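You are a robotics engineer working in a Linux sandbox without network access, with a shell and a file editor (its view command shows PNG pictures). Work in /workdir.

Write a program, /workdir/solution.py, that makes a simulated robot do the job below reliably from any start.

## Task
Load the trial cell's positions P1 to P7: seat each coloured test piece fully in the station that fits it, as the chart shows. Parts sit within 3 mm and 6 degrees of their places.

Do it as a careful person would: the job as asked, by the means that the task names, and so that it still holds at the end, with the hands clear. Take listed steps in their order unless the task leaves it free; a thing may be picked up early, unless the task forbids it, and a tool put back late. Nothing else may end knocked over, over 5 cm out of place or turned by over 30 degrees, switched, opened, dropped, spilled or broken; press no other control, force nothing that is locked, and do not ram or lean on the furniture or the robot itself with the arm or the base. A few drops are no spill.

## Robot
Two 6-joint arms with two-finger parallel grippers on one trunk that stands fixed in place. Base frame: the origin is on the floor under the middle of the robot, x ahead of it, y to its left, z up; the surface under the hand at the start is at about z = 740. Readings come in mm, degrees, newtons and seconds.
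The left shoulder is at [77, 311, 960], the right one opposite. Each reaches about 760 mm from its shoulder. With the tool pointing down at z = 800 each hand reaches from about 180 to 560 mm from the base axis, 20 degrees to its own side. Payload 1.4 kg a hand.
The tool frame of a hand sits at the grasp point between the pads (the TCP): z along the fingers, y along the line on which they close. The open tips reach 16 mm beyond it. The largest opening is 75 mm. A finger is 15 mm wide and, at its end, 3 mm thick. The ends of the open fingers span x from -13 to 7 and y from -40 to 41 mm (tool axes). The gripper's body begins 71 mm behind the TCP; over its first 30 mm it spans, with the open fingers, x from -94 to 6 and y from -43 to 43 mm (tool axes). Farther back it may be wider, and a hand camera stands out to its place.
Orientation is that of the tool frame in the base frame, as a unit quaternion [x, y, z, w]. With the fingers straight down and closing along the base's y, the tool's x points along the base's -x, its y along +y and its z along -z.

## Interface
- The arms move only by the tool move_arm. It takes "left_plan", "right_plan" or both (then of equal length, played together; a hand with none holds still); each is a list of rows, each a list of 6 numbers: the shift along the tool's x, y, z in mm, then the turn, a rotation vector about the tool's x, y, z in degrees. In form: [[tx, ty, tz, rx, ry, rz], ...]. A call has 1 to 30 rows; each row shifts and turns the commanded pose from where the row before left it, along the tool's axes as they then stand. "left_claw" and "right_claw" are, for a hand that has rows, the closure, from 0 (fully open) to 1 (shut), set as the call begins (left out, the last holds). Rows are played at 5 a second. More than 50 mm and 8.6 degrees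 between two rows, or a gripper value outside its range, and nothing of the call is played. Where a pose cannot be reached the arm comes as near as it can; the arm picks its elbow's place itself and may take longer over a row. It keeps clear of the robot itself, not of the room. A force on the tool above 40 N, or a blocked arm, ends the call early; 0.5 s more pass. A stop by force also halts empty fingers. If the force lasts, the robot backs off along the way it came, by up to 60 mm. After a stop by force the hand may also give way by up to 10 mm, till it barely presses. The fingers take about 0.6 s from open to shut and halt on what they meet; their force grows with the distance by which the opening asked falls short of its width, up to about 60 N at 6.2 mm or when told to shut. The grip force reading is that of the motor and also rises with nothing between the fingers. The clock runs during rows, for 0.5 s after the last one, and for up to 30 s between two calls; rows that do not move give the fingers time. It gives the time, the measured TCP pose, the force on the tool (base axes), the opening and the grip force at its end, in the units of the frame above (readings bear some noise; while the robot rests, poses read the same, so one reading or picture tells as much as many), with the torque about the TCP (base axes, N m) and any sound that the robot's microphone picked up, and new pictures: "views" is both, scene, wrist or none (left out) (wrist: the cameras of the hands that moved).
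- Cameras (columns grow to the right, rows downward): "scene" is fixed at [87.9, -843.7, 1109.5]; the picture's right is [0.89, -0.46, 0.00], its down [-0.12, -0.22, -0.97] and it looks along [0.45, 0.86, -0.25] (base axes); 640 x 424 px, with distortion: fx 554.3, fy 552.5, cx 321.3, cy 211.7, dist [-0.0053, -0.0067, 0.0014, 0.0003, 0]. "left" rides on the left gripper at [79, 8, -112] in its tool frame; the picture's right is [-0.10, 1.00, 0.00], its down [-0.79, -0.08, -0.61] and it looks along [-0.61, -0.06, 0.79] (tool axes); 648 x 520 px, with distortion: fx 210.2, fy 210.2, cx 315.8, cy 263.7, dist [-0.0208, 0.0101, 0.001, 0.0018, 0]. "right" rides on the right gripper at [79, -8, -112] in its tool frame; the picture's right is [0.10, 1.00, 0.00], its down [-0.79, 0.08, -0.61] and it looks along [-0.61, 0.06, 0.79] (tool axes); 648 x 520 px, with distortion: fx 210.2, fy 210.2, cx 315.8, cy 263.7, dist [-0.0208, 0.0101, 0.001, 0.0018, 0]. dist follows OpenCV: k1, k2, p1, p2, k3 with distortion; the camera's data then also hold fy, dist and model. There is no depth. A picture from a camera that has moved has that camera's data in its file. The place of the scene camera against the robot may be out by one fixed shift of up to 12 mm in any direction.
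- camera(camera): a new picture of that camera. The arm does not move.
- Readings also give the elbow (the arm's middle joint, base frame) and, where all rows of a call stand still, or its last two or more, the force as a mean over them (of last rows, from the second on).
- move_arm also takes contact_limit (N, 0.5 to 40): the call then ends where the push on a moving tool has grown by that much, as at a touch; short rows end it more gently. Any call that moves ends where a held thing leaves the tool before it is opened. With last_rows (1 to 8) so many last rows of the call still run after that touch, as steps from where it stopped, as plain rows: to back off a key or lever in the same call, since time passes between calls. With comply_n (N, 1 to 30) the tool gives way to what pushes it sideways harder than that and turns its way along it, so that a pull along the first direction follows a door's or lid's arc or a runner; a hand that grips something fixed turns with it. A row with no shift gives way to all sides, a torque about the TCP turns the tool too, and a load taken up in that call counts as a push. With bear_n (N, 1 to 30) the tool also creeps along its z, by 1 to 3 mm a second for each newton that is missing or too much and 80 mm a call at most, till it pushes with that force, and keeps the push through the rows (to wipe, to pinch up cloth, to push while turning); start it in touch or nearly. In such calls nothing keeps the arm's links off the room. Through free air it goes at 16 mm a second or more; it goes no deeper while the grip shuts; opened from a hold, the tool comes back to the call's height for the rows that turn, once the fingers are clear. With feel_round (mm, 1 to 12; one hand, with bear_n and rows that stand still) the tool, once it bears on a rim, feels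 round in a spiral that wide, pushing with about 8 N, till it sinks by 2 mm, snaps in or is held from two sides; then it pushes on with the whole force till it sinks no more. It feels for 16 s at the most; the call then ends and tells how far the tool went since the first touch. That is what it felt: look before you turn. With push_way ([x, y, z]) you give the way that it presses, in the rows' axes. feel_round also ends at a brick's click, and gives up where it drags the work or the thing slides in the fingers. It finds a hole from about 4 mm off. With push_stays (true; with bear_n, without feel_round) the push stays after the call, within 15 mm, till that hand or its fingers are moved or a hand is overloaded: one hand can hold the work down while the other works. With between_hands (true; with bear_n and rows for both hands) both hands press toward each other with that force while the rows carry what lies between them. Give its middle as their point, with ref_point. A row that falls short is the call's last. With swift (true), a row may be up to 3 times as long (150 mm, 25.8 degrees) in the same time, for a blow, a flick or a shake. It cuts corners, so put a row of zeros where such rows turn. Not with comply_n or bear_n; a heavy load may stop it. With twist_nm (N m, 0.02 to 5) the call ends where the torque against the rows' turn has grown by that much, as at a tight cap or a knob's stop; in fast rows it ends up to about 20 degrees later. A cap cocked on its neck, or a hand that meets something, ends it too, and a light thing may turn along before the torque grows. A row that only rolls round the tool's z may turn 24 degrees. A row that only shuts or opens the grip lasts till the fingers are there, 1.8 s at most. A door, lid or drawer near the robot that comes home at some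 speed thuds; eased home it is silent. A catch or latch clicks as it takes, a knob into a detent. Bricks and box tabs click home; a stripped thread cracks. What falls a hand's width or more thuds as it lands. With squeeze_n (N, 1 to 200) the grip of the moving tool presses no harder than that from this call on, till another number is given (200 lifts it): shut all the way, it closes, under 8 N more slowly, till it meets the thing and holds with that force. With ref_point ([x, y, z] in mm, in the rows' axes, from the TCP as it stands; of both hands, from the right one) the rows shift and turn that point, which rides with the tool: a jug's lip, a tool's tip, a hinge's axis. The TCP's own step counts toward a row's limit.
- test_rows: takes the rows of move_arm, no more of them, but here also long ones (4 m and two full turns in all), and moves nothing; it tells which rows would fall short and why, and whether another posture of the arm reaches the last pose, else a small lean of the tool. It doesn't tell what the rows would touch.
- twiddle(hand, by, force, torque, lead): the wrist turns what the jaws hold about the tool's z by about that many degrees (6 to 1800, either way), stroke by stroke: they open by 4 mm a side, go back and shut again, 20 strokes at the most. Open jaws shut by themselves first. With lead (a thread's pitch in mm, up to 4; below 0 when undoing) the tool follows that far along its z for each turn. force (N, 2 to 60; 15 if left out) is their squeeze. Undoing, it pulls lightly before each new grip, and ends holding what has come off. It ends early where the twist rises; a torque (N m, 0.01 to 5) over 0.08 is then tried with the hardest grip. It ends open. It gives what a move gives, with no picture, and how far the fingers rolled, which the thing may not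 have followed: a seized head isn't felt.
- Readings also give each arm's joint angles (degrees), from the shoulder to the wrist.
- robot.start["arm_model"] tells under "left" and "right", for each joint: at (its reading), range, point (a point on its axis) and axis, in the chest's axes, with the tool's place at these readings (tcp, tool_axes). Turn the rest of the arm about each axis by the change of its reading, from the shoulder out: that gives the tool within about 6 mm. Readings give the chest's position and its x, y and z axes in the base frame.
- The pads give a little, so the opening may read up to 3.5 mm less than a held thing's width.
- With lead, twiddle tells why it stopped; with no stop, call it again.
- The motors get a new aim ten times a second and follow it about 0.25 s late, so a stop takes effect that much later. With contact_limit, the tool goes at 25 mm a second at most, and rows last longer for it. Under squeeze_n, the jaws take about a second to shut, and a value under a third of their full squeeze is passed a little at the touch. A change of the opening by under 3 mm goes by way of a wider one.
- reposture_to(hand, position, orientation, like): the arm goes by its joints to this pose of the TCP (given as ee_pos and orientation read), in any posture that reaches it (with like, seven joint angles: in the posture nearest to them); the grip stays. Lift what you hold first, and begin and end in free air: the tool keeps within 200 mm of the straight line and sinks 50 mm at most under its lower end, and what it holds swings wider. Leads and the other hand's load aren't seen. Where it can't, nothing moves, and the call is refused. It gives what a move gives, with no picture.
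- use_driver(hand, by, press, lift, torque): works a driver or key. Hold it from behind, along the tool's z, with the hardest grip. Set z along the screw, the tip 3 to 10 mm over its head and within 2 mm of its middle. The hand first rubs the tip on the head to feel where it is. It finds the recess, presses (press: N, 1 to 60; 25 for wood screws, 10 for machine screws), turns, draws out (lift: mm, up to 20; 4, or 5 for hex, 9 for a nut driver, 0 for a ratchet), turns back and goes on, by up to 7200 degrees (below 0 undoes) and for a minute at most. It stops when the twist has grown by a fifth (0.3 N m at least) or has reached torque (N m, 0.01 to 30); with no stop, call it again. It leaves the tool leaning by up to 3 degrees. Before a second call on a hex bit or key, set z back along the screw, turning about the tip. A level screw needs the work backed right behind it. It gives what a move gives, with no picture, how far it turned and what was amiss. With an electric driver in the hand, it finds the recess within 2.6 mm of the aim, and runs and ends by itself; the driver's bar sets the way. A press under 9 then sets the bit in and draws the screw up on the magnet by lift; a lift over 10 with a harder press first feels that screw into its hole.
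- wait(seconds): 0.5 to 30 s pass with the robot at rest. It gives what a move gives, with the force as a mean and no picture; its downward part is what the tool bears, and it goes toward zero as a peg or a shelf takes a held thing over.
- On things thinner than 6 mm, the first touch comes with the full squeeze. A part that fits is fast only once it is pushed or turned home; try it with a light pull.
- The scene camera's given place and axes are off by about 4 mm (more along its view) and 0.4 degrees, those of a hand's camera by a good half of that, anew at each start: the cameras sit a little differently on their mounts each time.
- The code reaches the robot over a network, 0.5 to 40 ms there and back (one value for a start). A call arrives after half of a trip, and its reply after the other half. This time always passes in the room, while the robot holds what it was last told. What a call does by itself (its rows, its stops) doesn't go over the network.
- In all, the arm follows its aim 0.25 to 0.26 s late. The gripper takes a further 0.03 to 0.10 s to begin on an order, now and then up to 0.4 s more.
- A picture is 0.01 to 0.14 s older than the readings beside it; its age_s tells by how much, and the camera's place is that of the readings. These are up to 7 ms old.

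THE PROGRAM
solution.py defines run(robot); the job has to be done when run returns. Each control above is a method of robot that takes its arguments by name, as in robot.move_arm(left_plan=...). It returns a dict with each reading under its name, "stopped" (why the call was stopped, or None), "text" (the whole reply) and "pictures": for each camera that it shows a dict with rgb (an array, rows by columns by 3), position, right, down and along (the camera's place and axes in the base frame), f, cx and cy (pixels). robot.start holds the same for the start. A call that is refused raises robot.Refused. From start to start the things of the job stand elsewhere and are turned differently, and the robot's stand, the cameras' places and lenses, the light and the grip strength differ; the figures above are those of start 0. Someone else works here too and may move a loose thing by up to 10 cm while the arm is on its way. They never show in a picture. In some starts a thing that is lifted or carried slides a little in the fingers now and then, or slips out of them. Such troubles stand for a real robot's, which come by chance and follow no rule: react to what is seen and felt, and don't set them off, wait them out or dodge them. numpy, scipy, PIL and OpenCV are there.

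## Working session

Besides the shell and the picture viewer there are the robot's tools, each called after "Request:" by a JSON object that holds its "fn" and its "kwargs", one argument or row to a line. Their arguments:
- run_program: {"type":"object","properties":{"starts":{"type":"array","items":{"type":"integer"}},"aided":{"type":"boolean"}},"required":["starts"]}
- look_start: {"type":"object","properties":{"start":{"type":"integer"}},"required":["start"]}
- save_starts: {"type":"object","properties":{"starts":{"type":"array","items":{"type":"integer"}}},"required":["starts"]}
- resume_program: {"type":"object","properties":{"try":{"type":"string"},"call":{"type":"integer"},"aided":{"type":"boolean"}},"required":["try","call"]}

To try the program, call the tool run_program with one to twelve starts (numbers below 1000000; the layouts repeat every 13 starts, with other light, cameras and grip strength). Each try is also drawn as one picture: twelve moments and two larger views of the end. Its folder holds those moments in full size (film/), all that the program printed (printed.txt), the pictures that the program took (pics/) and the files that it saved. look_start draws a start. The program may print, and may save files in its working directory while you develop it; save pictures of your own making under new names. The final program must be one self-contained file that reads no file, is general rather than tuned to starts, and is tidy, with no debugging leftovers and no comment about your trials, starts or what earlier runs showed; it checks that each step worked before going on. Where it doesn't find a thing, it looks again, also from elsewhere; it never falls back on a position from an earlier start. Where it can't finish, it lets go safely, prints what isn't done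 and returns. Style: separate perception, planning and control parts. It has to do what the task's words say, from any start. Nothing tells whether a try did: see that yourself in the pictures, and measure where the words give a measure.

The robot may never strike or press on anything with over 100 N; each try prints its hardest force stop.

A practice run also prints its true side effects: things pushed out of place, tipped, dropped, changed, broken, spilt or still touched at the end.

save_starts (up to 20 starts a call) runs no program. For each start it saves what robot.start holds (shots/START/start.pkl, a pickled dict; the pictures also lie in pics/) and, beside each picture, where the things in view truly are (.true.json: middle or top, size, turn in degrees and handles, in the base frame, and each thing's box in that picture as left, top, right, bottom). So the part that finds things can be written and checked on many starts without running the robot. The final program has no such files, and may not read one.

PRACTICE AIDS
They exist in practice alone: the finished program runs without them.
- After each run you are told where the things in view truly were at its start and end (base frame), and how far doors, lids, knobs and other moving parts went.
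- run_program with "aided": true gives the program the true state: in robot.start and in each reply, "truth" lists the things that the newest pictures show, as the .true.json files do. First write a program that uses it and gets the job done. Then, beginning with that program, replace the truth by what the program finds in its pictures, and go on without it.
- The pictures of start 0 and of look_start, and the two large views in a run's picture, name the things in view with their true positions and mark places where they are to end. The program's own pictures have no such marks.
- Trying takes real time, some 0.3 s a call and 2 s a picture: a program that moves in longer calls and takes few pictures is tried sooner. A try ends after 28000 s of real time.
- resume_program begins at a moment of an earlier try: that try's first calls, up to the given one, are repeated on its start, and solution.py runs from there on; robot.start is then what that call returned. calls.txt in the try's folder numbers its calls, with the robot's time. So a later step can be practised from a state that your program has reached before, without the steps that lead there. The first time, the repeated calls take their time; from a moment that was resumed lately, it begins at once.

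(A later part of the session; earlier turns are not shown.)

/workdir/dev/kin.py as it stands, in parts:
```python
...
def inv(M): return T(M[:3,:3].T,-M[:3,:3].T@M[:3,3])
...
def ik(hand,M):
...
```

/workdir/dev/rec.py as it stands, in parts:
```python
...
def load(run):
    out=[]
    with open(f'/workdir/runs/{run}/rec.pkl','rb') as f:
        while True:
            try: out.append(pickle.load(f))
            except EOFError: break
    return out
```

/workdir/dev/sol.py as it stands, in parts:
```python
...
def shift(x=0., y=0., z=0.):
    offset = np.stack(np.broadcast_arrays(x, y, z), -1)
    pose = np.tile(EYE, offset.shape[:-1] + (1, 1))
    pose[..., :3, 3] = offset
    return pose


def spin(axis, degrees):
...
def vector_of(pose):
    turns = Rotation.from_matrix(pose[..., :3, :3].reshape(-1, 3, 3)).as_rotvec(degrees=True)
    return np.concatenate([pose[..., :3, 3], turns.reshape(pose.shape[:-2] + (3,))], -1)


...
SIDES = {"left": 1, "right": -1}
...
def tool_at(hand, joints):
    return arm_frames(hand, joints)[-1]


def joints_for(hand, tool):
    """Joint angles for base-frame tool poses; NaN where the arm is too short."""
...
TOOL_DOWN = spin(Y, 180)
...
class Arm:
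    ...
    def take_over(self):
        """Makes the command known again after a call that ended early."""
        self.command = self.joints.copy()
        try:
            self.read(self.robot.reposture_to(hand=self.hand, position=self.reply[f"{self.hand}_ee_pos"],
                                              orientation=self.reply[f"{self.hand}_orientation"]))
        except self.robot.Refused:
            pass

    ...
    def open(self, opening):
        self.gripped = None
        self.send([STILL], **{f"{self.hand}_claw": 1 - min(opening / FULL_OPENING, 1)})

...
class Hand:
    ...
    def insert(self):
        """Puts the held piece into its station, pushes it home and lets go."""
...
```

```bash
cd /workdir/dev; python3 - <<'E'
import pickle,numpy as np
from kin import *
np.set_printoptions(precision=2,suppress=True,linewidth=170)
log,pics=pickle.load(open('../runs/005_start10/log.pkl','rb'))
prev=None;D=[]
for tag,q,j,P,F in log[:76]:
    f=ik('left',P);D.append(f-j)
    if prev is not None: print(tag,'cmd-j',q-j,'moved',j-prev,'ik-j',f-j)
    prev=j
print(np.std(D,0),np.mean(D,0))
r=pics[0][0];print({k:v for k,v in r.items() if k not in('text','pictures')})
p=pics[0][1]['pictures']['right'];print({k:v for k,v in p.items() if k!='rgb'})
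E
```

```text
step cmd-j [ 0.05  1.34 -1.25 -0.44  0.63  0.7 ] moved [ 0.1  0.   0.  -0.3  0.1  0.2] ik-j [-0.01 -0.06  0.05  0.02  0.06  0.03]
step cmd-j [ 0.05  1.59 -1.5  -0.19  0.78  0.65] moved [0.1 0.  0.  0.  0.1 0.3] ik-j [-0.07  0.   -0.05  0.06  0.02 -0.  ]
step cmd-j [ 0.15  1.34 -1.15  0.06  1.03  0.7 ] moved [ 0.   0.5 -0.6  0.   0.   0.2] ik-j [-0.07 -0.01  0.01 -0.01 -0.07 -0.07]
step cmd-j [ 0.25  1.59 -1.4   0.31  0.88  0.75] moved [0.  0.  0.  0.  0.4 0.2] ik-j [ 0.01 -0.01 -0.06  0.09  0.04 -0.05]
step cmd-j [ 0.35  1.34 -1.15  0.56  0.83  0.7 ] moved [ 0.   0.5 -0.5  0.   0.3  0.3] ik-j [ 0.    0.02 -0.05  0.05  0.05  0.06]
step cmd-j [ 0.45  1.59 -1.4   0.81  0.98  0.85] moved [0.  0.  0.  0.  0.1 0.1] ik-j [-0.01  0.05 -0.05  0.02 -0.04  0.05]
step cmd-j [ 0.55  1.54 -1.45  0.96  1.03  0.7 ] moved [ 0.   0.3 -0.2  0.1  0.2  0.4] ik-j [ 0.02 -0.1   0.11 -0.05 -0.07  0.01]
step cmd-j [ 0.65  1.69 -1.7   1.11  1.18  0.75] moved [0.  0.1 0.  0.1 0.1 0.2] ik-j [ 0.05 -0.14  0.1  -0.08 -0.03 -0.06]
step cmd-j [ 0.45  1.44 -1.15  0.76  0.93  0.9 ] moved [ 0.3  0.5 -0.8  0.6  0.5  0.1] ik-j [-0.02 -0.    0.05 -0.07  0.09 -0.02]
step cmd-j [ 0.55  1.49 -1.3   0.81  0.98  0.65] moved [ 0.   0.2 -0.1  0.2  0.2  0.5] ik-j [-0.05 -0.09  0.16 -0.16 -0.04  0.02]
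step cmd-j [ 0.65  1.64 -1.55  1.06  1.13  0.8 ] moved [0.  0.1 0.  0.  0.1 0.1] ik-j [-0.01  0.12 -0.19  0.12 -0.04 -0.06]
step cmd-j [ 0.55  1.29 -1.    0.81  0.98  0.95] moved [ 0.2  0.6 -0.8  0.5  0.4  0.1] ik-j [ 0.03  0.07 -0.16  0.11  0.08  0.01]
step cmd-j [ 0.55  1.54 -1.25  1.06  1.03  0.6 ] moved [0.1 0.  0.  0.  0.2 0.6] ik-j [ 0.    0.07 -0.14  0.11  0.1   0.03]
step cmd-j [ 0.55  1.79 -1.4   1.31  0.78  0.65] moved [ 0.1  0.  -0.1  0.   0.5  0.2] ik-j [ 0.   -0.02  0.16 -0.08  0.01  0.09]
step cmd-j [ 0.65  1.74 -1.65  1.46  0.93  0.8 ] moved [0.  0.3 0.  0.1 0.1 0.1] ik-j [ 0.03 -0.02 -0.03  0.07  0.03  0.13]
step cmd-j [ 0.45  1.49 -1.3   0.81  0.78  0.75] moved [ 0.3  0.5 -0.6  0.9  0.4  0.3] ik-j [-0.03 -0.05  0.06 -0.04  0.09  0.02]
step cmd-j [ 0.55  1.64 -1.45  0.96  0.93  0.9 ] moved [ 0.   0.1 -0.1  0.1  0.1  0.1] ik-j [-0.05  0.04 -0.03 -0.04 -0.03 -0.1 ]
step cmd-j [ 0.65  1.59 -1.7   1.21  1.18  1.05] moved [0.  0.3 0.  0.  0.  0.1] ik-j [-0.02 -0.08  0.13 -0.13 -0.01  0.07]
step cmd-j [ 0.55  1.84 -1.85  1.36  0.73  0.7 ] moved [ 0.2  0.  -0.1  0.1  0.7  0.6] ik-j [ 0.04  0.02  0.07 -0.09 -0.02 -0.02]
step cmd-j [ 0.55  1.79 -1.9   1.41  0.98  0.85] moved [ 0.1  0.3 -0.2  0.2  0.   0.1] ik-j [-0.03 -0.01  0.    0.05 -0.02  0.04]
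step cmd-j [ 0.55  1.54 -1.55  1.16  0.83  0.9 ] moved [ 0.1  0.5 -0.6  0.5  0.4  0.2] ik-j [ 0.03  0.01  0.02 -0.   -0.07 -0.04]
step cmd-j [ 0.55  1.49 -1.5   1.11  1.08  0.95] moved [ 0.1  0.3 -0.3  0.3  0.   0.2] ik-j [-0.05 -0.03 -0.02  0.04  0.05  0.01]
step cmd-j [ 0.45  1.24 -1.25  0.76  0.63  0.5 ] moved [0.  0.  0.  0.1 0.2 0.2] ik-j [-0.   -0.08  0.08 -0.08  0.01  0.07]
step cmd-j [ 0.35  0.99 -1.    0.61  0.38  0.25] moved [ 0.   0.   0.  -0.1  0.   0. ] ik-j [-0.04 -0.07  0.06  0.02 -0.12  0.04]
step cmd-j [ 0.25  0.74 -0.75  0.26  0.13 -0.  ] moved [0.  0.  0.  0.1 0.  0. ] ik-j [-0.04 -0.08  0.05 -0.07 -0.13 -0.07]
step cmd-j [ 0.15  0.59 -0.5   0.11 -0.02 -0.15] moved [ 0.  -0.1  0.  -0.1 -0.1 -0.1] ik-j [-0.06 -0.07  0.17 -0.12 -0.03  0.01]
step cmd-j [ 0.15  0.34 -0.25 -0.14 -0.27 -0.4 ] moved [-0.1  0.   0.   0.   0.   0. ] ik-j [ 0.04 -0.07  0.17 -0.12 -0.03  0.01]
step cmd-j [ 0.15  0.09 -0.   -0.39 -0.42 -0.65] moved [-0.1  0.   0.   0.  -0.1  0. ] ik-j [ 0.02 -0.09  0.15 -0.1  -0.07 -0.09]
step cmd-j [-0.05 -0.16  0.25 -0.44 -0.67 -0.8 ] moved [ 0.1  0.   0.  -0.2  0.  -0.1] ik-j [-0.05  0.01 -0.03  0.07 -0.05  0.03]
step cmd-j [-0.05 -0.41  0.5  -0.69 -0.92 -0.95] moved [-0.1  0.   0.   0.   0.  -0.1] ik-j [-0.   -0.01  0.02  0.03 -0.08 -0.03]
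step cmd-j [-0.05 -0.66  0.75 -0.74 -0.87 -1.  ] moved [-0.1  0.   0.  -0.2 -0.3 -0.2] ik-j [ 0.03 -0.04  0.11 -0.09 -0.02 -0.  ]
step cmd-j [-0.15 -0.91  0.9  -0.89 -0.92 -0.95] moved [ 0.   0.   0.1 -0.1 -0.2 -0.3] ik-j [-0.03  0.03 -0.15  0.05 -0.11 -0.07]
step cmd-j [-0.25 -1.16  1.15 -1.14 -0.87 -0.8 ] moved [ 0.   0.   0.   0.  -0.3 -0.4] ik-j [-0.05 -0.02 -0.07 -0.01 -0.09  0.  ]
step cmd-j [-0.35 -1.31  0.6  -0.79 -0.92 -0.65] moved [ 0.  -0.1  0.8 -0.6 -0.2 -0.4] ik-j [ 0.    0.02 -0.02  0.03  0.06  0.12]
step cmd-j [-0.35 -1.56  0.85 -0.94 -1.07 -0.8 ] moved [-0.1  0.   0.  -0.1 -0.1 -0.1] ik-j [ 0.1   0.15 -0.26  0.23  0.14  0.11]
step cmd-j [-0.45 -1.81  0.7  -0.69 -0.92 -0.65] moved [ 0.   0.   0.4 -0.5 -0.4 -0.4] ik-j [ 0.02  0.1  -0.25  0.2   0.01  0.04]
step cmd-j [-0.55 -2.06  0.95 -0.94 -1.07 -0.8 ] moved [ 0.   0.   0.   0.  -0.1 -0.1] ik-j [-0.01  0.09 -0.23  0.18 -0.03  0.01]
step cmd-j [-0.65 -1.91  0.4  -0.69 -1.12 -0.95] moved [ 0.  -0.4  0.8 -0.5 -0.2 -0.1] ik-j [-0.01  0.04 -0.13  0.11  0.07  0.13]
step cmd-j [-0.65 -1.96  0.45 -0.54 -1.07 -0.7 ] moved [-0.1 -0.2  0.2 -0.4 -0.3 -0.5] ik-j [-0.02 -0.04 -0.06  0.01 -0.05 -0.02]
step cmd-j [-0.55 -2.11  0.7  -0.79 -1.22 -0.75] moved [-0.2 -0.1  0.   0.  -0.1 -0.2] ik-j [ 0.06  0.07 -0.09  0.02  0.   -0.05]
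step cmd-j [-0.55 -2.16  0.95 -0.94 -1.07 -0.8 ] moved [-0.1 -0.2  0.  -0.1 -0.4 -0.2] ik-j [ 0.04  0.05 -0.04  0.04  0.03 -0.03]
step cmd-j [-0.55 -2.31  1.1  -0.99 -1.02 -0.85] moved [-0.1 -0.1  0.1 -0.2 -0.3 -0.2] ik-j [ 0.02 -0.03 -0.08  0.1   0.07 -0.03]
step cmd-j [-0.45 -2.06  0.75 -0.94 -1.07 -0.9 ] moved [-0.2 -0.5  0.6 -0.3 -0.2 -0.2] ik-j [ 0.02 -0.03 -0.03 -0.01 -0.12  0.01]
step cmd-j [-0.45 -2.11  0.9  -0.79 -0.92 -0.65] moved [-0.1 -0.2  0.1 -0.4 -0.4 -0.5] ik-j [ 0.05  0.06  0.05 -0.04 -0.02  0.02]
step cmd-j [-0.55 -2.26  0.95 -0.94 -1.07 -0.8 ] moved [ 0.  -0.1  0.2 -0.1 -0.1 -0.1] ik-j [-0.01  0.    0.1  -0.16 -0.04  0.08]
step cmd-j [-0.65 -2.11  1.   -1.09 -1.12 -1.05] moved [ 0.  -0.4  0.2 -0.1 -0.2  0. ] ik-j [-0.05  0.01 -0.01 -0.01 -0.08 -0.04]
step cmd-j [-0.55 -2.06  0.85 -1.04 -0.87 -0.6 ] moved [-0.2 -0.3  0.4 -0.3 -0.5 -0.7] ik-j [ 0.   -0.04  0.04 -0.06  0.08  0.1 ]
step cmd-j [-0.45 -2.11  1.   -1.09 -0.82 -0.65] moved [-0.2 -0.2  0.1 -0.2 -0.3 -0.2] ik-j [-0.02  0.03 -0.01 -0.02 -0.03  0.03]
step cmd-j [-0.25 -1.86  0.55 -0.54 -0.47 -0.3 ] moved [-0.1  0.   0.2 -0.3 -0.1 -0.1] ik-j [ 0.03 -0.06  0.08 -0.03 -0.06  0.09]
step cmd-j [-0.25 -1.51 -0.   -0.29 -0.32 -0.15] moved [ 0.1 -0.1  0.3  0.   0.1  0.1] ik-j [-0.02 -0.07  0.09 -0.12 -0.03  0.03]
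step cmd-j [-0.15 -1.26 -0.25 -0.04 -0.07  0.1 ] moved [0. 0. 0. 0. 0. 0.] ik-j [-0.02 -0.07  0.09 -0.12 -0.03  0.03]
step cmd-j [-0.05 -1.01 -0.5   0.21  0.18  0.35] moved [0. 0. 0. 0. 0. 0.] ik-j [ 0.03 -0.06  0.08 -0.1   0.1   0.06]
step cmd-j [-0.05 -0.76 -0.75  0.46  0.33  0.6 ] moved [0.1 0.  0.  0.  0.1 0. ] ik-j [-0.02  0.05 -0.11  0.08 -0.01 -0.01]
step cmd-j [ 0.05 -0.51 -0.9   0.71  0.58  0.65] moved [ 0.   0.  -0.1  0.   0.   0.2] ik-j [ 0.03  0.11 -0.13  0.14  0.04  0.07]
step cmd-j [ 0.05 -0.26 -1.15  0.76  0.73  0.7 ] moved [0.1 0.  0.  0.2 0.1 0.2] ik-j [-0.04  0.03  0.03 -0.03 -0.04  0.01]
step cmd-j [ 0.15 -0.01 -1.4   0.91  0.98  0.95] moved [0.  0.  0.  0.1 0.  0. ] ik-j [-0.04  0.12 -0.17  0.11 -0.04  0.02]
step cmd-j [ 0.15  0.24 -1.45  1.06  1.13  1.  ] moved [ 0.1  0.  -0.2  0.1  0.1  0.2] ik-j [-0.03  0.06 -0.   -0.02  0.03  0.01]
step cmd-j [ 0.25  0.39 -1.6   1.21  0.78  0.95] moved [ 0.   0.1 -0.1  0.1  0.6  0.3] ik-j [-0.02 -0.04 -0.    0.02 -0.04  0.1 ]
step cmd-j [ 0.35  0.64 -1.45  1.16  0.63  0.7 ] moved [ 0.   0.  -0.4  0.3  0.4  0.5] ik-j [ 0.04 -0.07 -0.   -0.06  0.    0.05]
step cmd-j [ 0.45  0.89 -1.6   1.31  0.78  0.85] moved [ 0.   0.  -0.1  0.1  0.1  0.1] ik-j [ 0.03  0.   -0.05  0.05  0.01 -0.07]
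step cmd-j [ 0.55  1.14 -1.45  1.16  0.83  1.1 ] moved [ 0.   0.  -0.4  0.4  0.2  0. ] ik-j [ 0.01 -0.04  0.1  -0.05 -0.05  0.11]
step cmd-j [ 0.55  1.39 -1.6   1.31  0.78  0.75] moved [ 0.1  0.  -0.1  0.1  0.3  0.6] ik-j [ 0.02  0.01  0.03 -0.    0.1   0.01]
step cmd-j [ 0.65  1.54 -1.35  1.06  0.93  0.9 ] moved [ 0.   0.1 -0.5  0.5  0.1  0.1] ik-j [ 0.06  0.02  0.05 -0.02  0.02  0.06]
step cmd-j [ 0.35  1.29 -1.2   0.91  0.58  0.45] moved [ 0.4  0.5 -0.4  0.4  0.6  0.7] ik-j [ 0.01  0.03 -0.11  0.03  0.01 -0.02]
step cmd-j [ 0.45  1.44 -1.35  1.06  0.83  0.7 ] moved [ 0.   0.1 -0.1  0.1  0.   0. ] ik-j [ 0.01  0.01 -0.08  0.15 -0.01 -0.01]
step cmd-j [ 0.55  1.69 -1.6   1.21  1.08  0.85] moved [0.  0.  0.  0.1 0.  0.1] ik-j [-0.01 -0.02 -0.   -0.   -0.11  0.  ]
step cmd-j [ 0.55  1.64 -1.65  1.26  0.93  1.  ] moved [ 0.1  0.3 -0.2  0.2  0.4  0.1] ik-j [-0.02  0.08 -0.05  0.04  0.05 -0.08]
step cmd-j [ 0.55  1.59 -1.4   1.01  0.98  0.65] moved [ 0.1  0.3 -0.5  0.5  0.2  0.6] ik-j [ 0.01  0.01  0.09 -0.08  0.07 -0.  ]
step cmd-j [ 0.55  1.34 -1.05  0.86  0.73  0.6 ] moved [ 0.1  0.5 -0.6  0.4  0.5  0.3] ik-j [ 0.03  0.11 -0.21  0.21 -0.05  0.  ]
step cmd-j [ 0.55  1.49 -1.3   0.91  0.88  0.75] moved [0.1 0.1 0.  0.2 0.1 0.1] ik-j [-0.03 -0.06  0.03 -0.02 -0.02  0.05]
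wait cmd-j [ 0.55  1.49 -1.2   0.91  0.88  0.75] moved [ 0.   0.  -0.1  0.   0.   0. ] ik-j [-0.   -0.03  0.06  0.02 -0.03 -0.04]
wait cmd-j [ 0.55  1.49 -1.2   0.91  0.88  0.75] moved [0. 0. 0. 0. 0. 0.] ik-j [ 0.03 -0.15  0.28 -0.19 -0.01 -0.02]
wait cmd-j [ 0.55  1.49 -1.2   0.91  0.88  0.75] moved [0. 0. 0. 0. 0. 0.] ik-j [ 0.04 -0.12  0.23 -0.17 -0.01 -0.01]
go cmd-j [-0.48 -1.6   0.12 -0.38 -1.03 -0.57] moved [-0.4 -1.8  5.1 -2.9 -4.2 -2.1] ik-j [ 0.01 -0.06  0.01  0.05 -0.04  0.09]
dither0 cmd-j [-0.28 -0.9  -0.48  0.12 -0.53 -0.17] moved [-0.2 -0.7  0.6 -0.5 -0.5 -0.4] ik-j [-0.04  0.09 -0.1   0.12 -0.08 -0.02]
[0.03 0.07 0.11 0.09 0.06 0.05] [-0.   -0.01  0.    0.   -0.01  0.01]
{'stopped': None, 't': 139.0, 'left_ee_pos': [397.2, 109.1, 922.6], 'left_orientation': [0.255, 0.967, 0.003, -0.015], 'left_wrist_force': [6.0, -4.3, 2.3], 'left_mean force': [6.61, -4.91, 1.55], 'left_moment': [-0.02, 0.08, 0.03], 'left_gripper_width': 75.1, 'left_grasp_force': 0.0, 'left_joint angles': [29.5, 39.2, 0.0, 65.3, 77.3, 89.9, -0.1], 'left_elbow': [223.2, 206.0, 1163.7], 'right_ee_pos': [375.3, -112.3, 953.4], 'right_orientation': [-0.384, 0.609, 0.405, 0.563], 'right_wrist_force': [0.8, -1.6, 3.1], 'right_mean force': [0.76, -0.9, 2.41], 'right_moment': [-0.07, 0.02, -0.03], 'right_gripper_width': 74.9, 'right_grasp_force': 0.1, 'right_joint angles': [7.6, 6.5, 0.0, 155.1, -67.2, 29.8, -0.2], 'right_elbow': [107.3, -293.4, 1220.7], "left joints allow a turn about the tool's z of": [120.0, -120.0], 'chest position': [-0.2, 0.1, 960.1], 'chest axes': [[1.0, 0.0, 0.0], [0.0, 1.0, 0.0], [0.0, 0.0, 1.0]], 'truth': [{'name': 'round slug', 'centre': [541.0, 295.0, 767.0], 'size': [34.0, 34.0, 54.0], 'yaw': -56.0, 'tilt': 0, 'foot_top_z': [740.0, 794.0]}, {'name': 'square block',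 'centre': [613.0, -246.0, 767.0], 'size': [28.0, 28.0, 54.0], 'yaw': -100.0, 'tilt': 0, 'foot_top_z': [740.0, 794.0]}, {'name': 'hollow bush', 'centre': [517.0, -279.0, 762.0], 'size': [34.0, 34.0, 44.0], 'yaw': 48.0, 'tilt': 0, 'foot_top_z': [740.0, 784.0]}, {'name': 'hexagon plug', 'centre': [538.0, 359.0, 768.0], 'size': [30.0, 26.0, 56.0], 'yaw': -118.0, 'tilt': 0, 'foot_top_z': [740.0, 796.0]}, {'name': 'short shaft', 'centre': [588.0, 446.0, 755.0], 'size': [72.0, 30.0, 30.0], 'yaw': -121.0, 'tilt': 0, 'foot_top_z': [740.0, 770.0]}, {'name': 'flat key', 'centre': [405.0, 362.0, 764.0], 'size': [44.0, 16.0, 48.0], 'yaw': -93.0, 'tilt': 0, 'foot_top_z': [740.0, 788.0]}, {'name': 'two-hole link', 'centre': [458.0, -385.0, 751.0], 'size': [64.0, 24.0, 22.0], 'yaw': 71.0, 'tilt': 0, 'foot_top_z': [740.0, 762.0]}]}
{'position': array([ 335.5, -219.3,  877.4]), 'right': array([-0.93,  0.37, -0.04]), 'down': array([-0.24, -0.53,  0.81]), 'along': array([0.29, 0.76, 0.58]), 'f': 210.2, 'cx': 315.8, 'cy': 263.7, 'fy': 210.2, 'dist': array([-0.02,  0.01,  0.  ,  0.  ,  0.  ]), 'model': 'radial', 'age_s': 0.037}
```

```bash
cd /workdir; cat dev/kin.py; cat > dev/exp1.py <<'E'
import sys,os,pickle,time
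sys.path.insert(0,'/workdir/dev')
import numpy as np
from sol import *
D=np.array([.55,1.8,1.3,1.05,1.0,.8])
def rd(r,h):
    T=shift(*r[h+'_ee_pos']);T[:3,:3]=Rotation.from_quat(r[h+'_orientation']).as_matrix()
    return np.delete(r[h+'_joint angles'],2),T
def fuse(h,j,T):
    P=tool_at(h,j+np.vstack([np.zeros(6),.01*np.eye(6)]));e=vector_of(inv(T)@P);J=(e[1:]-e[0]).T/.01
    W=1/np.array([.15,.15,.15,.07,.07,.07])**2
    return j-np.linalg.solve(J.T*W@J+np.eye(6)/.03**2,J.T*W@e[0])
def run(robot):
    r=robot.start;log=[]
    H=list(SIDES)
    cmd={h:rd(r,h)[1] for h in H}
    def Q(h): return fuse(h,*rd(r,h))
    def rec(*a): log.append((a,r['t'],{h:(rd(r,h),joints_for(h,cmd[h]),r[h+'_wrist_force'],r[h+'_moment']) for h in H}))
    def play(P):
        nonlocal r
        kw={}
        for h in H:
            Ms=[cmd[h]]+[tool_at(h,q) for q in P[h]];cmd[h]=Ms[-1]
            kw[h+'_plan']=[vector_of(inv(a)@b).tolist() for a,b in zip(Ms,Ms[1:])]
        r=robot.move_arm(**kw)
        if r['stopped']: print(r['stopped'])
    def settle(q):
        play({h:[q[h]+D*[1,1,-1,1,1,1]*(-1)**(k//2)*(1.25-k*.06) for k in range(12)]+[q[h]] for h in H})
    print(robot.test_rows(left_plan=[[-1000,0,0,0,0,0]])['text'])
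    q={h:Q(h) for h in H};rec('start')
    for x,z,lean in((500,880,20),(700,880,50)):
        q0={h:joints_for(h,shift(x,300*SIDES[h],z)@spin(Y,-lean)@TOOL_DOWN) for h in H}
        play({h:[q[h]+(q0[h]-q[h])*k/20 for k in range(1,21)] for h in H});q=q0
        for k in range(3): settle(q);rec('settle',x)
        off={h:Q(h)-q[h] for h in H}
        for j in range(6):
            for sg in (1,-1):
                for a in (1,1.15,1.3,1.45,1.6,1.8,2.,2.2):
                    if j==1 and a>1.9: continue
                    e=np.eye(6)[j]*sg*a*D[j];b={h:Q(h)-off[h] for h in H}
                    play({'left':[b['left']+e,b['left'],b['left']],'right':[b['right']+e*.8,b['right']+e*.8,b['right']]});rec('pulse',x,j,sg*a)
            play({h:[q[h]] for h in H});settle(q);rec('settle',x)
        if x==700:
            for k in range(30): settle(q);rec('drift')
            for h in H:
                t=r['t'];r=robot.reposture_to(hand=h,position=cmd[h][:3,3].tolist(),orientation=Rotation.from_matrix(cmd[h][:3,:3]).as_quat().tolist());print(r['t']-t,r['text'][-300:])
            rec('reposture')
            for k in range(4): settle(q);rec('after')
    for k in range(12):
        r=robot.move_arm(left_plan=[[0,.04,0,0,0,.04]]*30,right_plan=[[0,.06,0,0,0,.06]]*30);rec('round')
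    for k in range(8): r=robot.wait(seconds=.5);rec('wait')
    pickle.dump(log,open('log.pkl','wb'))
E
cp solution.py dev/solution_backup.py; cp dev/exp1.py solution.py
```

```text
import numpy as np
from scipy.spatial.transform import Rotation as Ro
SIDE={'left':1,'right':-1}
LIM=np.array([[-148,173],[-88,118],[2,175],[-88,88],[2,178],[-118,118]],float)
def rot(v): return Ro.from_rotvec(np.radians(v)).as_matrix()
def T(R=np.eye(3),p=(0,0,0)):
    M=np.eye(4);M[:3,:3]=R;M[:3,3]=p;return M
def inv(M): return T(M[:3,:3].T,-M[:3,:3].T@M[:3,3])
def rv(R): return np.degrees(Ro.from_matrix(R).as_rotvec())
def fk(hand,q):
    s=SIDE[hand]
    P=np.array([[60,300*s,0],[80,300*s,960],[80,300*s,1224],[325,300*s,1284],[399,300*s,1323.5],[434.3,300*s,1284]],float)
    A=np.array([[0,0,-s],[0,1,0],[0,1,0],[0,1,0],[0,0,s],[-s,0,0]],float)
    d=np.array(q)-[0,0,90,0,90,0]
    M=np.eye(4)
    for p,a,x in zip(P,A,d):
        r=rot(a*x);M=M@T(r,p-r@p)
    return M@T(np.array([[0,0,1],[0,1,0],[-1,0,0.]]),[565.3,300*s,1240])
def ik(hand,M):
    s=SIDE[hand];R=M[:3,:3]
    W=M[:3,3]-R@[44,0,166.3]-[60,300*s,960]
    az=np.arctan2(W[1],W[0]);c,sn=np.cos(az),np.sin(az)
    Rl=np.array([[c,sn,0],[-sn,c,0],[0,0,1]])@R
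    z=Rl[:,2];pitch=np.arctan2(-z[2],z[0]);yaw=np.arcsin(z[1])
    R5=rot([0,np.degrees(pitch),0])@rot([0,0,np.degrees(yaw)])
    x=R5.T@Rl[:,0]
    roll=np.arctan2(x[1],-x[2])
    r=np.hypot(W[0],W[1])-20-74*np.cos(pitch);h=W[2]+74*np.sin(pitch)
    L1,L2=264,np.hypot(245,60);b=np.arctan2(60,245)
    D=np.hypot(r,h);ce=(D*D-L1*L1-L2*L2)/(2*L1*L2)
    if abs(ce)>1: return None
    e=np.arccos(ce)
    q2=np.arctan2(r,h)-np.arctan2(L2*np.sin(e),L1+L2*ce)
    q3=e+b
    q4=pitch-(q2+q3-np.pi/2)
    return np.degrees([-s*az,q2,q3,q4,np.pi/2+s*yaw,-s*roll])
def pose(r,h): return T(Ro.from_quat(r[h+'_orientation']).as_matrix(),r[h+'_ee_pos'])
def joints(r,h): return np.delete(r[h+'_joint angles'],2)
def tool(p,az,tilt,roll=0,side=0):
    return T(rot([0,0,az])@rot([0,-tilt,0])@rot([side,0,0])@np.diag([-1.,1,-1])@rot([0,0,roll]),p)
if __name__=='__main__':
    import pickle
    np.set_printoptions(precision=2,suppress=True)
    for s in (0,3,4):
        d=pickle.load(open(f'shots/{s}/start.pkl','rb'))
        for h in SIDE:
            M=pose(d,h);q=joints(d,h);E=inv(M)@fk(h,q);print(E[:3,3],rv(E[:3,:3]),ik(h,M)-q)
    for h in SIDE:
      q=np.array([20,30,70,40,60,50.]);print(ik(h,fk(h,q)))
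    for tilt in range(0,91,10):
        for z in (770,850):
            xs=[x for x in range(100,900,5) if (q:=ik('left',tool([x,300,z],0,tilt))) is not None and (q>LIM[:,0]).all() and (q<LIM[:,1]).all() and q[2]>22]
            print(tilt,z,xs[0]-60,xs[-1]-60,end=' | ')
        print()
```

Request:
{"fn": "run_program", "kwargs": {
  "starts": [5],
  "aided": true
}}

```text
start 5: the program crashed; ended at 72 s after 54 calls; force stops 0; side effects: none; picture: runs/011_start5/film.png
truly, at the start (base frame, mm): round slug middle [652.0, 311.0, 767.0], turned -98.0 degrees; square block middle [520.0, -314.0, 767.0], turned -32.0 degrees; hollow bush middle [426.0, -277.0, 762.0], turned -148.0 degrees; hexagon plug middle [481.0, 404.0, 768.0], turned 7.0 degrees; short shaft middle [458.0, 327.0, 755.0], turned 96.0 degrees; flat key middle [547.0, 436.0, 764.0], turned 105.0 degrees; two-hole link middle [507.0, -455.0, 751.0], turned -72.0 degrees
truly, at the end (base frame, mm): round slug middle [652.0, 311.0, 767.0], turned -98.0 degrees; square block middle [520.0, -314.0, 767.0], turned -32.0 degrees; hollow bush middle [426.0, -277.0, 762.0], turned -148.0 degrees; hexagon plug middle [481.0, 404.0, 768.0], turned 7.0 degrees; short shaft middle [458.0, 327.0, 755.0], turned 96.0 degrees; flat key middle [547.0, 436.0, 764.0], turned 105.0 degrees; two-hole link middle [507.0, -455.0, 751.0], turned -72.0 degrees; position chart middle [813.0, 126.0, 873.0], turned -94.0 degrees
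left hand would fall short: row 1 (row 1: joint 4 at its end (1 is at the shoulder); short by 890.0 mm and 0.0 degrees; no clear posture reaches the last pose from here)
Traceback (most recent call last):
  File "solution.py", line 42, in run
    play({h:[q[h]] for h in H});settle(q);rec('settle',x)
    ~~~~^^^^^^^^^^^^^^^^^^^^^^^
  File "solution.py", line 25, in play
    r=robot.move_arm(**kw)
Refused: row 1 steps farther than a row can; nothing moved
```

```bash
cd /workdir; sed -i "s/play({h:\[q\[h\]\] for h in H});settle(q);rec('settle',x)/play({h:[Q(h)+(q[h]-Q(h))*k\/5 for k in range(1,6)] for h in H});settle(q);rec('settle',x);pickle.dump(log,open('log.pkl','wb'))/" dev/exp1.py; sed -i "s/        r=robot.move_arm(\*\*kw)/        A=np.array(kw['left_plan']+kw['right_plan'])\n        if norm(A[:,:3],axis=1).max()>49 or norm(A[:,3:],axis=1).max()>8.5: kw['swift']=True;print('swift')\n        r=robot.move_arm(**kw)/" dev/exp1.py; cp dev/exp1.py solution.py
```

```text
(no output)
```

Request:
{"fn": "run_program", "kwargs": {
  "starts": [5],
  "aided": true
}}

```text
start 5: the program ran to its end; ended at 489 s after 273 calls; force stops 0; side effects: none; picture: runs/012_start5/film.png
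truly, at the start (base frame, mm): round slug middle [652.0, 311.0, 767.0], turned -98.0 degrees; square block middle [520.0, -314.0, 767.0], turned -32.0 degrees; hollow bush middle [426.0, -277.0, 762.0], turned -148.0 degrees; hexagon plug middle [481.0, 404.0, 768.0], turned 7.0 degrees; short shaft middle [458.0, 327.0, 755.0], turned 96.0 degrees; flat key middle [547.0, 436.0, 764.0], turned 105.0 degrees; two-hole link middle [507.0, -455.0, 751.0], turned -72.0 degrees
truly, at the end (base frame, mm): round slug middle [652.0, 311.0, 767.0], turned -98.0 degrees; square block middle [520.0, -314.0, 767.0], turned -32.0 degrees; hollow bush middle [426.0, -277.0, 762.0], turned -148.0 degrees; hexagon plug middle [481.0, 404.0, 768.0], turned 7.0 degrees; short shaft middle [458.0, 327.0, 755.0], turned 96.0 degrees; flat key middle [547.0, 436.0, 764.0], turned 105.0 degrees; two-hole link middle [507.0, -455.0, 751.0], turned -72.0 degrees; position chart middle [813.0, 126.0, 873.0], turned -94.0 degrees
left hand would fall short: row 1 (row 1: joint 4 at its end (1 is at the shoulder); short by 890.0 mm and 0.0 degrees; no clear posture reaches the last pose from here)
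0.7000000000000455 e: [0.6, -0.3, -0.9]
right_moment: [0.01, 0.06, -0.01]
right_gripper_width: 75.0
right_grasp_force: 0.0
right_joint angles: [-0.2, 55.8, 0.0, 58.3, 16.6, 89.0, 0.2]
right_elbow: [297.4, -302.7, 1107.4]
chest position: [0.1, -0.0, 960.0]
chest axes: [[1.0, 0.0, 0.0], [0.0, 1.0, 0.0], [0.0, 0.0, 1.0]]
0.7999999999999545 e: [6.3, -0.5, -0.4]
right_moment: [0.05, -0.01, 0.01]
right_gripper_width: 75.0
right_grasp_force: 0.0
right_joint angles: [-0.1, 55.9, 0.0, 58.3, 16.6, 89.3, 0.2]
right_elbow: [297.1, -301.1, 1103.9]
chest position: [0.1, -0.0, 960.0]
chest axes: [[1.0, 0.0, 0.0], [0.0, 1.0, 0.0], [0.0, 0.0, 1.0]]
```

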